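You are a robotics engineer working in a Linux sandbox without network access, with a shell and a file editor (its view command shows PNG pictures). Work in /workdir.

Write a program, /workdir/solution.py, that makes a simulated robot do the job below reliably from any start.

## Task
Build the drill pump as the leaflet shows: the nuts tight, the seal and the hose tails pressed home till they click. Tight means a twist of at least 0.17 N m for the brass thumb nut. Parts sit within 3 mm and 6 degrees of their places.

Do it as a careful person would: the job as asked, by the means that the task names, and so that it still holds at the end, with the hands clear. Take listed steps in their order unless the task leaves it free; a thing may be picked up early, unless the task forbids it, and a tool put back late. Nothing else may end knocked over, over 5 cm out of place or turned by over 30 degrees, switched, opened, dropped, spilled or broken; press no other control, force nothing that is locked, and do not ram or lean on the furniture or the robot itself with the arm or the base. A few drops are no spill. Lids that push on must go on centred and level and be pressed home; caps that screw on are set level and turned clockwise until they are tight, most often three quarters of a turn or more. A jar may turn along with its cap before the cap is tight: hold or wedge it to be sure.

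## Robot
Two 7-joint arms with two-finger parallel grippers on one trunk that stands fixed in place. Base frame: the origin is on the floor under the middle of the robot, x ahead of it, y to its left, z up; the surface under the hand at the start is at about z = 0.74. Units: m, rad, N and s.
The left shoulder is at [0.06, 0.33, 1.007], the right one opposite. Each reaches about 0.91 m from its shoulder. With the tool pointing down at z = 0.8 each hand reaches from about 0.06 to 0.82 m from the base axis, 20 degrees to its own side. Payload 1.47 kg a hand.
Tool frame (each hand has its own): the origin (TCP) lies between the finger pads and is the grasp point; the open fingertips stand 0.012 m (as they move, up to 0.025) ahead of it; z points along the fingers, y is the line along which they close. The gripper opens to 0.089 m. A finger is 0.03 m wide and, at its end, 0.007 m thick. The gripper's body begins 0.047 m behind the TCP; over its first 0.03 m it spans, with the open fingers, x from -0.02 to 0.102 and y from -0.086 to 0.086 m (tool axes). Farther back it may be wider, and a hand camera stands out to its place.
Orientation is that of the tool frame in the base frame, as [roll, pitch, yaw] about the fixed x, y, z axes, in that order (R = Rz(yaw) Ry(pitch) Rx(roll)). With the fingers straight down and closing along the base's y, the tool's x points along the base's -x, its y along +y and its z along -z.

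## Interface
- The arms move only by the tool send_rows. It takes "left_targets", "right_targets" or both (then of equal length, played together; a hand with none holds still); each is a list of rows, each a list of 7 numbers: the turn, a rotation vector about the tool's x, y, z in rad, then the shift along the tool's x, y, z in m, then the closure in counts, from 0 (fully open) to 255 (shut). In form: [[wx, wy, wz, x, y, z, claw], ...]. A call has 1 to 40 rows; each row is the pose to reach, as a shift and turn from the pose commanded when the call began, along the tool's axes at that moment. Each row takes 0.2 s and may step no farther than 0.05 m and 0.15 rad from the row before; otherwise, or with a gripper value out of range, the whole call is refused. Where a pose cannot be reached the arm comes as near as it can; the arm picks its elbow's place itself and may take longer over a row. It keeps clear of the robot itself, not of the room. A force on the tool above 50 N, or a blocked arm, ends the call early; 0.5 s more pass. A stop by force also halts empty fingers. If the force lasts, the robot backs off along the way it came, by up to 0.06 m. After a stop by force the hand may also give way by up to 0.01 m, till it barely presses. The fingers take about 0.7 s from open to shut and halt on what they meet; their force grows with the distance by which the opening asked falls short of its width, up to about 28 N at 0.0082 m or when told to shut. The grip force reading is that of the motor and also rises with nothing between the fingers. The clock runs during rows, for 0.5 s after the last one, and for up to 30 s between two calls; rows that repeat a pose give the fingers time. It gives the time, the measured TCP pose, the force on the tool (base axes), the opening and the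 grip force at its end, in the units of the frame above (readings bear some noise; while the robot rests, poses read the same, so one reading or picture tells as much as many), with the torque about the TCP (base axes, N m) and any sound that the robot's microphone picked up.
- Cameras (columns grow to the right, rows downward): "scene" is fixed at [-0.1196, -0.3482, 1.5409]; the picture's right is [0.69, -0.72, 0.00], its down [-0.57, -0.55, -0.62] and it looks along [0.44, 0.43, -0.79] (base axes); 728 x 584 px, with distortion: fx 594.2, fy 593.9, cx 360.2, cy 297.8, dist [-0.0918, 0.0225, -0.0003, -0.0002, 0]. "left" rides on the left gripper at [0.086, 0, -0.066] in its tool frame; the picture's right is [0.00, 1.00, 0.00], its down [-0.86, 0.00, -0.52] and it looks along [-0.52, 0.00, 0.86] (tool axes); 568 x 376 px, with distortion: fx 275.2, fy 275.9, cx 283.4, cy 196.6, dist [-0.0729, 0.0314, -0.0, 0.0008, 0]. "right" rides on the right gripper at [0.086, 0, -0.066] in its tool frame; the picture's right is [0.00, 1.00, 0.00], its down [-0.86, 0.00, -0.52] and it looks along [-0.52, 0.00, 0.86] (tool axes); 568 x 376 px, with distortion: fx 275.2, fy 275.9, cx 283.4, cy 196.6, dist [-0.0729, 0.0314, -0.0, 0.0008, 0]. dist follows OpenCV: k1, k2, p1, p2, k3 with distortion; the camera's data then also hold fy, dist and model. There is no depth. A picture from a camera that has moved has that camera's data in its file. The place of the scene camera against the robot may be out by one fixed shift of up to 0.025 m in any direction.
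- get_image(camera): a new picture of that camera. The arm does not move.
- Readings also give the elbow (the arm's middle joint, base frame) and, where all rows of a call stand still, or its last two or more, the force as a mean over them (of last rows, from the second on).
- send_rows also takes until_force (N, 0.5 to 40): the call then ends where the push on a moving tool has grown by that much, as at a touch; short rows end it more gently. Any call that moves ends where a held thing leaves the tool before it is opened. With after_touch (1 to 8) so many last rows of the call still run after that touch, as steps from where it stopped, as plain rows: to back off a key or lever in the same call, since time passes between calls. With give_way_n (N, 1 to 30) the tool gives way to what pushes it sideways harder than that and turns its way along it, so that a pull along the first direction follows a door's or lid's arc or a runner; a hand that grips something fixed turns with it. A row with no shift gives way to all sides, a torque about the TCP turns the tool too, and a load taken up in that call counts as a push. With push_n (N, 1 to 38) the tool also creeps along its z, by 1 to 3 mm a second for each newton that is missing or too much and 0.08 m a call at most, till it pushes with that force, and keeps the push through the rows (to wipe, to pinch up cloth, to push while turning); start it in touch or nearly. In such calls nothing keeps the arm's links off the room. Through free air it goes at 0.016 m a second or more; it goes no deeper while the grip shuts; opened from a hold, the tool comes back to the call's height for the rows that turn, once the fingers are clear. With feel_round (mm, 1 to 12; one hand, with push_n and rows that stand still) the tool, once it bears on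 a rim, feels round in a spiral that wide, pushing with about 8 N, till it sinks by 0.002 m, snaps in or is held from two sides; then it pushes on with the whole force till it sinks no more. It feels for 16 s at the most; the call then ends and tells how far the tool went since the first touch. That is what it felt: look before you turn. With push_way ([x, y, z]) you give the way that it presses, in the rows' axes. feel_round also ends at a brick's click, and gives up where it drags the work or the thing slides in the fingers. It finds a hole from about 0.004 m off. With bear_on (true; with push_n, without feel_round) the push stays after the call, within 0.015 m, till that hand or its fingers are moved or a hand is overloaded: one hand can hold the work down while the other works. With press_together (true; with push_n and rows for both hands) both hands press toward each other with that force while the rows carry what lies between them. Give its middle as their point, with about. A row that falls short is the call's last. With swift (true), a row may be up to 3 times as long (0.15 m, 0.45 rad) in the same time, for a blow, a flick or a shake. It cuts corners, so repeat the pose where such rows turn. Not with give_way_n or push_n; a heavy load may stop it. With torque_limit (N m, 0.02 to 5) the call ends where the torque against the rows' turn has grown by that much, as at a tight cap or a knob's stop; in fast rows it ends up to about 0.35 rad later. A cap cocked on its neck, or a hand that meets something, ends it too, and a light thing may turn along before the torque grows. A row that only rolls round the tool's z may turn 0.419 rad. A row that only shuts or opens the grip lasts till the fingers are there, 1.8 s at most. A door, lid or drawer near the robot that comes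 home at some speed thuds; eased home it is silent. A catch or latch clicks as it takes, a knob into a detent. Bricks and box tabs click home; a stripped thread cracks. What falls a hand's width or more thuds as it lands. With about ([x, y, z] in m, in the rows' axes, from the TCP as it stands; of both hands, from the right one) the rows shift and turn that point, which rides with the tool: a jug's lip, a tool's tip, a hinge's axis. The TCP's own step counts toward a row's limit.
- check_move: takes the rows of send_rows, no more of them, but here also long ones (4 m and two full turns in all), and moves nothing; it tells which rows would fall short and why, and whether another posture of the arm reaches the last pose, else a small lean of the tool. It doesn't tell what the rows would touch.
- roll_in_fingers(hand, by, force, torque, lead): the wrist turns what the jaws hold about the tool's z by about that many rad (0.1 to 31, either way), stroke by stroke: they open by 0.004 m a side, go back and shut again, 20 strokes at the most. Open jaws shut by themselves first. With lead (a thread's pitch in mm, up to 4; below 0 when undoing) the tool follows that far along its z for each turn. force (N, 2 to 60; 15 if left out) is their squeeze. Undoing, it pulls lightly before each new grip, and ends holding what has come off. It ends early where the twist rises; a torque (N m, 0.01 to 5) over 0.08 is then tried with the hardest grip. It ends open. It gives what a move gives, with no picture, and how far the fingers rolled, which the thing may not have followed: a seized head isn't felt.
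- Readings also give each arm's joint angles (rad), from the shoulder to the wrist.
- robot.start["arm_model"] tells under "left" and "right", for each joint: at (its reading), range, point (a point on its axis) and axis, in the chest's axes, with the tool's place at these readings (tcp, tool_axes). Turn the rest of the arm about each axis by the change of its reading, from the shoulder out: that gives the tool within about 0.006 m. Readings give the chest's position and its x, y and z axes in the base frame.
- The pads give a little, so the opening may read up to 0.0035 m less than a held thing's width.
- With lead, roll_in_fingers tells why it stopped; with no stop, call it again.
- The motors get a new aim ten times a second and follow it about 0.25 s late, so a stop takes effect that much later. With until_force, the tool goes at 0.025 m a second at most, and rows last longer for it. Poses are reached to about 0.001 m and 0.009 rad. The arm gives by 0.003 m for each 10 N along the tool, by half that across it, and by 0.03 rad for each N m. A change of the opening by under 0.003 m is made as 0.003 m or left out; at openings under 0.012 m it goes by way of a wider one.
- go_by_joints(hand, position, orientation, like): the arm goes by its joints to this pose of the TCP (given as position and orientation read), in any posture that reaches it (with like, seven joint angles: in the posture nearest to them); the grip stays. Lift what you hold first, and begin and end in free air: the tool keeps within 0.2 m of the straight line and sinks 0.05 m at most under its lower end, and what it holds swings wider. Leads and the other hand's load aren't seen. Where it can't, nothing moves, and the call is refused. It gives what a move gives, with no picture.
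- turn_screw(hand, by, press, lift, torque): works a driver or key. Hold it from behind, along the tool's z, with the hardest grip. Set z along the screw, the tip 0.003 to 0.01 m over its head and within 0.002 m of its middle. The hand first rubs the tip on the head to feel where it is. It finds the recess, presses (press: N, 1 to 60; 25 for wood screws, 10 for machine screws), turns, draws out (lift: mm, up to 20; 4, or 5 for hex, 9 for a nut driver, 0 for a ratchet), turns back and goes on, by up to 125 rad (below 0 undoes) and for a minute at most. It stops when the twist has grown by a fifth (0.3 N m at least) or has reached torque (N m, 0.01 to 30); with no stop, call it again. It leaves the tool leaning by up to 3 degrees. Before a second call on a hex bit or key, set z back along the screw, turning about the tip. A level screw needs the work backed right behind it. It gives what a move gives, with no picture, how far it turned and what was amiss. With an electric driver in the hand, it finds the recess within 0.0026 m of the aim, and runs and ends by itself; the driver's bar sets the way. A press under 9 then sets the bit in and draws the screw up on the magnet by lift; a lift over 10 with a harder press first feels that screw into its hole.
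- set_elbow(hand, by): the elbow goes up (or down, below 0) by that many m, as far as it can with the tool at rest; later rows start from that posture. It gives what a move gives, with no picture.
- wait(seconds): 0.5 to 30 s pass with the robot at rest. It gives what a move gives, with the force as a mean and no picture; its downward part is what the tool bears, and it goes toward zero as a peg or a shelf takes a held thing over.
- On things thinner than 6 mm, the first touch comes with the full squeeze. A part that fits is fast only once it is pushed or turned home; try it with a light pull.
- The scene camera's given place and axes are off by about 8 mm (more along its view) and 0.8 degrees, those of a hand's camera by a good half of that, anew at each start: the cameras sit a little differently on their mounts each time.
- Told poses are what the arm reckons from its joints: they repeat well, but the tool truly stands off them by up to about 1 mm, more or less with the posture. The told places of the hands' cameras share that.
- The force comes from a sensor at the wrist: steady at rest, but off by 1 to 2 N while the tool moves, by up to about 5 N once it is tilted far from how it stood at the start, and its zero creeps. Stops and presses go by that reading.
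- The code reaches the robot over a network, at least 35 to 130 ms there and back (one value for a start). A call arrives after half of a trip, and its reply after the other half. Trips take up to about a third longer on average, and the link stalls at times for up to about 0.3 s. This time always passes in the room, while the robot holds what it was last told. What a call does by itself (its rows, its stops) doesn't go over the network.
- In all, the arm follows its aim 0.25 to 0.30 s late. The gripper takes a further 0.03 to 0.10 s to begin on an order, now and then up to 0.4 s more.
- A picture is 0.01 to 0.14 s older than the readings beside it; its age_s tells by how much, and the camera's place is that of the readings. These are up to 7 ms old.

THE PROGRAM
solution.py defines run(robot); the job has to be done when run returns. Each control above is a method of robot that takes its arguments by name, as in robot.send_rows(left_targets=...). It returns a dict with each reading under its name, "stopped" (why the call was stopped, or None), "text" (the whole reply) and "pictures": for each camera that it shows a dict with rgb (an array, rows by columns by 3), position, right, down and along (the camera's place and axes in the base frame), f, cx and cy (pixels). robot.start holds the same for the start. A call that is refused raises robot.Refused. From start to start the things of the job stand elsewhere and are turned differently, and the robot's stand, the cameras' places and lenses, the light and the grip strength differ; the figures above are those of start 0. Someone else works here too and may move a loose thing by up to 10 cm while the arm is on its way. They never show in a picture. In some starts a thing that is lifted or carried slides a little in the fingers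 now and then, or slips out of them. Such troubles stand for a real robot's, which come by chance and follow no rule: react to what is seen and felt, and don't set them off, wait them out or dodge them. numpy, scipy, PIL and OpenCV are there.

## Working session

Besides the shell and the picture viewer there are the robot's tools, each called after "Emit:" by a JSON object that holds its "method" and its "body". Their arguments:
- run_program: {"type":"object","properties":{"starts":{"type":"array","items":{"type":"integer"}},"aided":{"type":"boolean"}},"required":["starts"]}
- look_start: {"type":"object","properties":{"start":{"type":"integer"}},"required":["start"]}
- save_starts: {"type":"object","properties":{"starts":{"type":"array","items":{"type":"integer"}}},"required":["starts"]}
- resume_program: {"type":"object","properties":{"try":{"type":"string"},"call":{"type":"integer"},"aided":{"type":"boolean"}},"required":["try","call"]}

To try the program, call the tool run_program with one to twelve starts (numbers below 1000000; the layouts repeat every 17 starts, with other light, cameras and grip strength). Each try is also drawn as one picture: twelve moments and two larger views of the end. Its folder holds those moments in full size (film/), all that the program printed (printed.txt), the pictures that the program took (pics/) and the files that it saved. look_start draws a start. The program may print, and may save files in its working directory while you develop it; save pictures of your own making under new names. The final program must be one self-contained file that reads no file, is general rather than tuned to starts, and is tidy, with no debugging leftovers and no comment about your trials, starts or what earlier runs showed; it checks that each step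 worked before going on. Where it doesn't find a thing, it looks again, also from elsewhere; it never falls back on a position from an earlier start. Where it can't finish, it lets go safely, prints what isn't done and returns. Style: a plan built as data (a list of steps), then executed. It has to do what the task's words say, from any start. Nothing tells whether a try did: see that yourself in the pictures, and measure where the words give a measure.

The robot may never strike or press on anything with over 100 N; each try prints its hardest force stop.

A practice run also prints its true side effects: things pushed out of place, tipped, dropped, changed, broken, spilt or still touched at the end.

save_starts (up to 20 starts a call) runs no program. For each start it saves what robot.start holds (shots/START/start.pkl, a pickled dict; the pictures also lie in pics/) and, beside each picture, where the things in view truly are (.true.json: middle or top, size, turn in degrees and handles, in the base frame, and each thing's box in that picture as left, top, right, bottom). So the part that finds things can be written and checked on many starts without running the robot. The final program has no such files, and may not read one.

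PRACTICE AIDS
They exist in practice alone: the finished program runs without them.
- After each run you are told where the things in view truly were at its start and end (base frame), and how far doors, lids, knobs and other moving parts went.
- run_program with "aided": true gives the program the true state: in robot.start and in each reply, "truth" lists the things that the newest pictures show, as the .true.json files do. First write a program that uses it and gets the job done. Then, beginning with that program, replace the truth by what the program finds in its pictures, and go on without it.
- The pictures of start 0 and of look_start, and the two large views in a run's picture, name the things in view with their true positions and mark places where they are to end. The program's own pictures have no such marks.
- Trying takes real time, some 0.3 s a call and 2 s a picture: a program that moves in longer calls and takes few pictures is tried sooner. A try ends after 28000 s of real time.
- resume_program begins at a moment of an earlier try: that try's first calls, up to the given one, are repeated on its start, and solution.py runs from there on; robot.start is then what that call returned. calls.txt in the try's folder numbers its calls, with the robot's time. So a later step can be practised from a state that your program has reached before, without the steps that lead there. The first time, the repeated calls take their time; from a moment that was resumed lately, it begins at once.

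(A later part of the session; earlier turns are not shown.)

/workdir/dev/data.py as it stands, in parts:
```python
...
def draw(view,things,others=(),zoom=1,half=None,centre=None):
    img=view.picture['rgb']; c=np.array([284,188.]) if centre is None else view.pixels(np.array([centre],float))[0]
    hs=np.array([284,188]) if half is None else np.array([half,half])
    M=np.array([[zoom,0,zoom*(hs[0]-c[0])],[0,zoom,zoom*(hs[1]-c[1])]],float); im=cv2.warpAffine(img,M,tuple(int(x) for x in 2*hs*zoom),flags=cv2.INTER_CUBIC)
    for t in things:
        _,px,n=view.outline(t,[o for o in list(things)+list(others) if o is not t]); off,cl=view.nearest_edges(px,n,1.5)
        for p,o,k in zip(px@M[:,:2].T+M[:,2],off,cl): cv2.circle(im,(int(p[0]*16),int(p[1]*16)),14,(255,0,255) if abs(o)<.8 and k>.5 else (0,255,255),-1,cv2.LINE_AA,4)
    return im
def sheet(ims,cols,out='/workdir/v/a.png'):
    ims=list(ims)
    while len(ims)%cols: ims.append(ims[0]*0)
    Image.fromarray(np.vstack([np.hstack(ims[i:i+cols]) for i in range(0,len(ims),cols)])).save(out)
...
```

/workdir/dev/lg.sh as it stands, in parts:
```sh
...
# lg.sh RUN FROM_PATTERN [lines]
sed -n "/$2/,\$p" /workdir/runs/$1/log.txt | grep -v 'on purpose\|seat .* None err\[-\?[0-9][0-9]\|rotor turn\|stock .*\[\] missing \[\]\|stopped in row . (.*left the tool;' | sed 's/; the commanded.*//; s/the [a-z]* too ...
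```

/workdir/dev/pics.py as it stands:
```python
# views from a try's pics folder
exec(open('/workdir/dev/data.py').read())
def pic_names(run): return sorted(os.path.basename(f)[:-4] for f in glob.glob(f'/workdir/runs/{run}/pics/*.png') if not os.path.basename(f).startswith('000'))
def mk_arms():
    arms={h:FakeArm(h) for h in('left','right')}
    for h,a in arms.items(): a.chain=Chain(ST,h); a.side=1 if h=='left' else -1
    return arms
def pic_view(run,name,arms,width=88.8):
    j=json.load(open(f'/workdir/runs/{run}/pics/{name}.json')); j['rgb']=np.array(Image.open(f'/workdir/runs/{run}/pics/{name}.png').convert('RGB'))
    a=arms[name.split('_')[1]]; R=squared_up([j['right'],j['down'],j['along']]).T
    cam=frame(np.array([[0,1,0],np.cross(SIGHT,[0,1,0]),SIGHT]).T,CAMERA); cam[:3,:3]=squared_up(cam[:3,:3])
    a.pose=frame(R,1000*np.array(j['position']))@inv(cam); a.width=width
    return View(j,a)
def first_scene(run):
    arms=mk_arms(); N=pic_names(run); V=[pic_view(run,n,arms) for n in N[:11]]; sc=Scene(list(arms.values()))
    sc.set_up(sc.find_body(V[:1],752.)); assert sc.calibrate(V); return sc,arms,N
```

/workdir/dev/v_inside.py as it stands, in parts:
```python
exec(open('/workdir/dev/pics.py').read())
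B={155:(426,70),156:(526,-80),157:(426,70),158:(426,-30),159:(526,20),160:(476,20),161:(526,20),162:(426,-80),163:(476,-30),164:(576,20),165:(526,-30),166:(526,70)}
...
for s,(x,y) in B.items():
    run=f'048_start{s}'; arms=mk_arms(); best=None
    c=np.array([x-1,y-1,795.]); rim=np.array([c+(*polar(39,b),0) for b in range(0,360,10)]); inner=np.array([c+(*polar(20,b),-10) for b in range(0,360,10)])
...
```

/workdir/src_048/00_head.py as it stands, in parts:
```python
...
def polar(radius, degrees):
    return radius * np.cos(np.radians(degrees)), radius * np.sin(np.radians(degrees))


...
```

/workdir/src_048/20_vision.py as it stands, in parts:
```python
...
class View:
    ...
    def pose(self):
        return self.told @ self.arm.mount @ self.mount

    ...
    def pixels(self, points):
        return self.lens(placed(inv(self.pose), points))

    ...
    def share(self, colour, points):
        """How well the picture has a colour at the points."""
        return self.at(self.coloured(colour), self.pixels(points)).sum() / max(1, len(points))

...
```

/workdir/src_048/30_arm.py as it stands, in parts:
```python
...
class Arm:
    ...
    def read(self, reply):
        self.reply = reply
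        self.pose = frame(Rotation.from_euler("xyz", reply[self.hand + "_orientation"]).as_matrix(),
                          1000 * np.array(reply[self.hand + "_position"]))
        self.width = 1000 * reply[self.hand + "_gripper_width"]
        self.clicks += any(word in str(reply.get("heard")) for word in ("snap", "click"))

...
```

View /workdir/v/a.png

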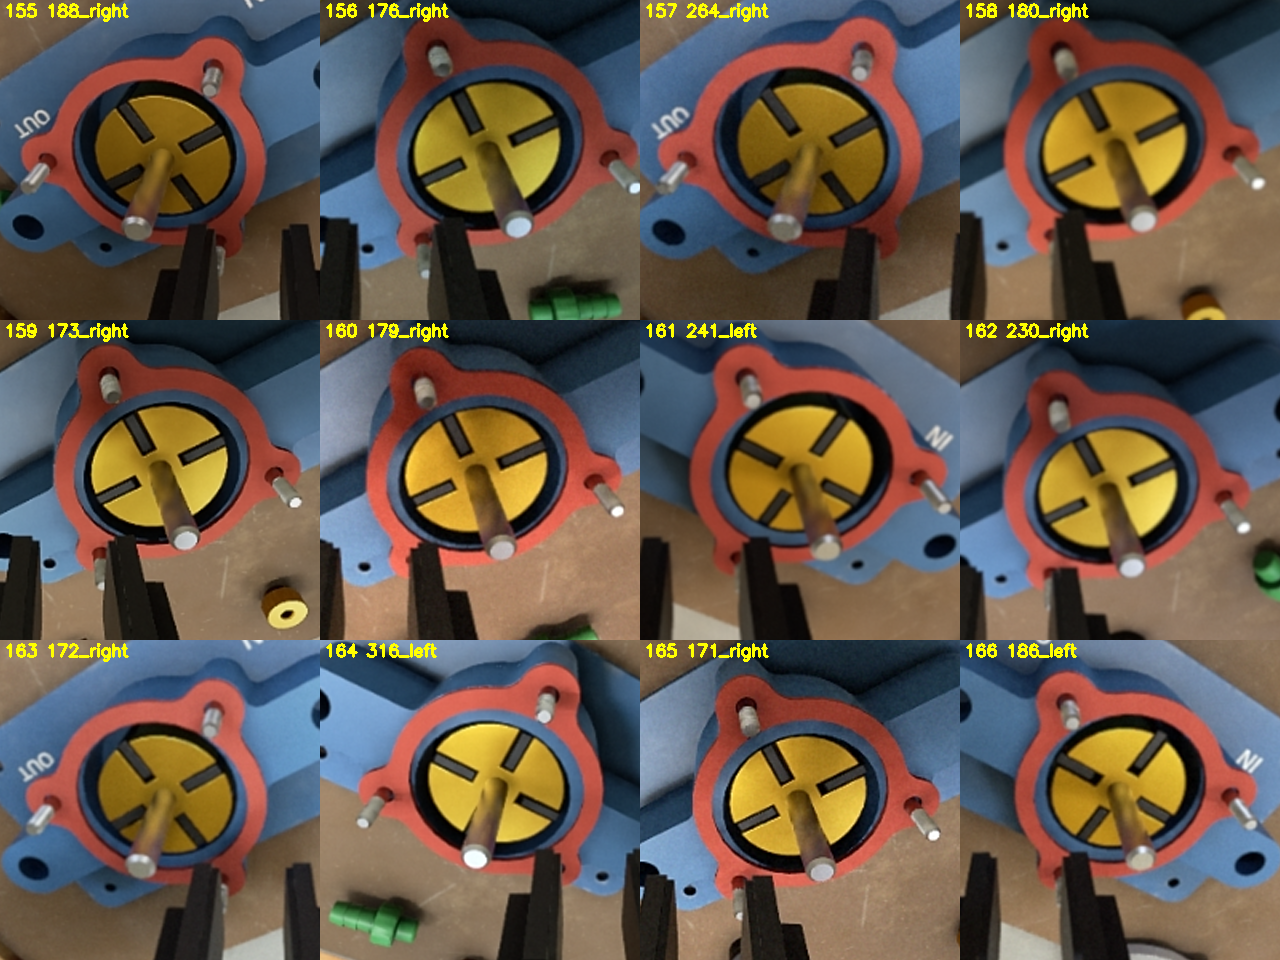

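```bash
cd /workdir; cat > dev/v_inside2.py <<'EOF'
exec(open('/workdir/dev/pics.py').read())
B={156:(526,-80,'176_right'),158:(426,-30,'180_right'),159:(526,20,'173_right'),160:(476,20,'179_right'),162:(426,-80,'230_right'),164:(576,20,'316_left'),165:(526,-30,'171_right')}
ims=[]
for s,(x,y,last) in B.items():
    run=f'048_start{s}'; arms=mk_arms(); N=pic_names(run); c=np.array([x-1,y-1,792.])
    bearing=lambda v: np.arctan2(*(v.pose[:2,3]-c[:2])[::-1]); b0=bearing(pic_view(run,last,arms))
    inner=np.array([c+(*polar(25,b),0) for b in range(0,360,10)])
    for n in N[:N.index(last)][::-1]:
        v=pic_view(run,n,arms); px=v.pixels(inner)
        if (px<0).any() or (px>(568,376)).any() or norm(v.pose[:3,3]-c)>330 or np.cos(bearing(v)-b0)>0.85 or v.share(brass,inner)<0.5: continue
        z=1.6*norm(v.pose[:3,3]-c)/150
        im=cv2.resize(draw(v,[],zoom=z,half=int(160/z),centre=c),(320,320)); cv2.putText(im,f'{s} {n}',(4,16),0,0.55,(255,255,0),2); ims.append(im); break
sheet(ims,4)
EOF
OMP_NUM_THREADS=1 python dev/v_inside2.py
```

```text
(no output)
```

View /workdir/v/a.png

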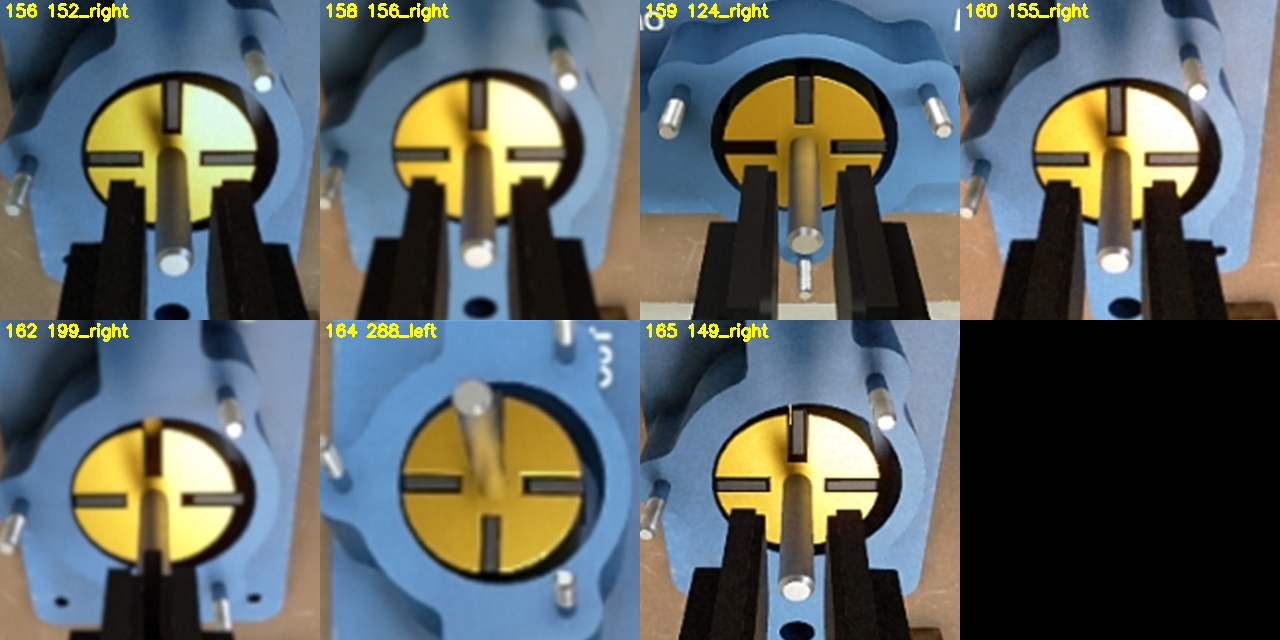

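```bash
cd /workdir; sed -i 's/np.cos(bearing(v)-b0)>0.85/np.cos(bearing(v)-b0)>-0.5/; s/v.share(brass,inner)<0.5/v.share(brass,inner)<0.35/' dev/v_inside2.py; OMP_NUM_THREADS=1 python dev/v_inside2.py
```

```text
(no output)
```

View /workdir/v/a.png

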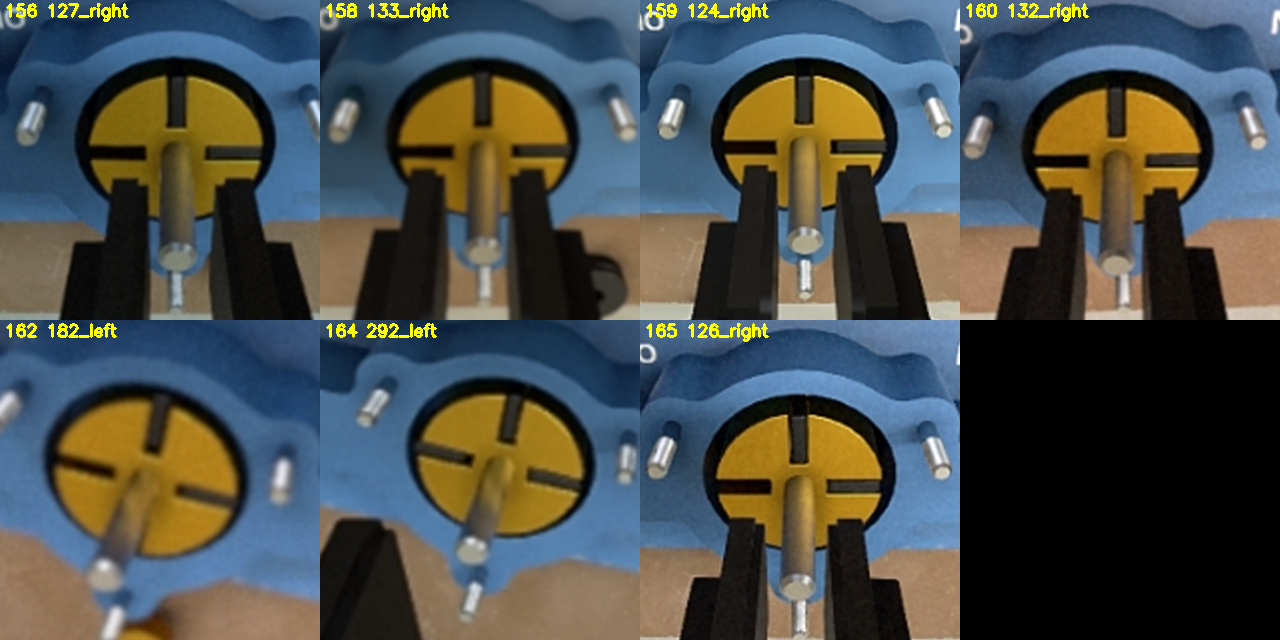

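```bash
cd /workdir; cmp solution.py runs/048_start166/solution.py && echo "identical to the tried program"; sed -n 1,32p solution.py; grep -n -i "trial\|debug\|earlier run\|truth\|todo\|open(\|pickle\|start [0-9]" solution.py; cat runs/048_start1*/printed.txt | grep -c "The pump is built"; cat runs/048_start1*/printed.txt | grep -v "is built" | sed 's/the commanded.*//' | cut -c1-150
```

```text
identical to the tried program
"""Builds the drill pump: rotor, vanes, gasket, cover, nuts, seal, hose tails.

Lengths are in mm, poses are 4 x 4 matrices in the base frame.  Things are found
by fitting the outlines of their models to the pictures of the hand cameras.
"""
from collections import namedtuple
from contextlib import suppress
from functools import cached_property, lru_cache
from itertools import islice, product
from operator import attrgetter

import cv2
import numpy as np
from numpy.linalg import inv, norm
from scipy import ndimage
from scipy.spatial.transform import Rotation

X, Y, Z = np.eye(3)


class Trouble(Exception):
    """Something did not work, but may at another try."""


class NoWay(Trouble):
    """An arm cannot get to a pose."""


# ---------------------------------------------------------------- poses

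def frame(rotation=np.eye(3), position=(0, 0, 0)):
    pose = np.eye(4)
12
set hose tail 1 into its port: the hose tail is not where it was
set nut 2 on its stud: the fingers did not get the thumb nut
set nut 2 on its stud: the left arm did not get through: stopped in row 5 (left hand): the held thing left the tool; 
slide vane 2 into its slot: the right arm did not get through: stopped in row 5 (right hand): the held thing left the tool; 
slide vane 4 into its slot: the right arm did not get through: stopped in row 5 (right hand): the held thing left the tool; 
set hose tail 1 into its port: the hose tail is not where it was
slide vane 3 into its slot: the right arm did not get through: stopped in row 6 (right hand): the held thing left the tool; 
slide vane 4 into its slot: the right arm did not get through: stopped in row 6 (right hand): the held thing left the tool; 
set nut 2 on its stud: the fingers did not get the thumb nut
set hose tail 2 into its port: the fingers met something beside the hose tail
slide vane 2 into its slot: the right arm did not get through: stopped in row 5 (right hand): the held thing left the tool; 
slide vane 3 into its slot: the left arm did not get through: stopped in row 19 (left hand): the held thing left the tool; 
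lay the gasket on: the right arm did not get through: stopped in row 6 (right hand): the held thing left the tool; 
```

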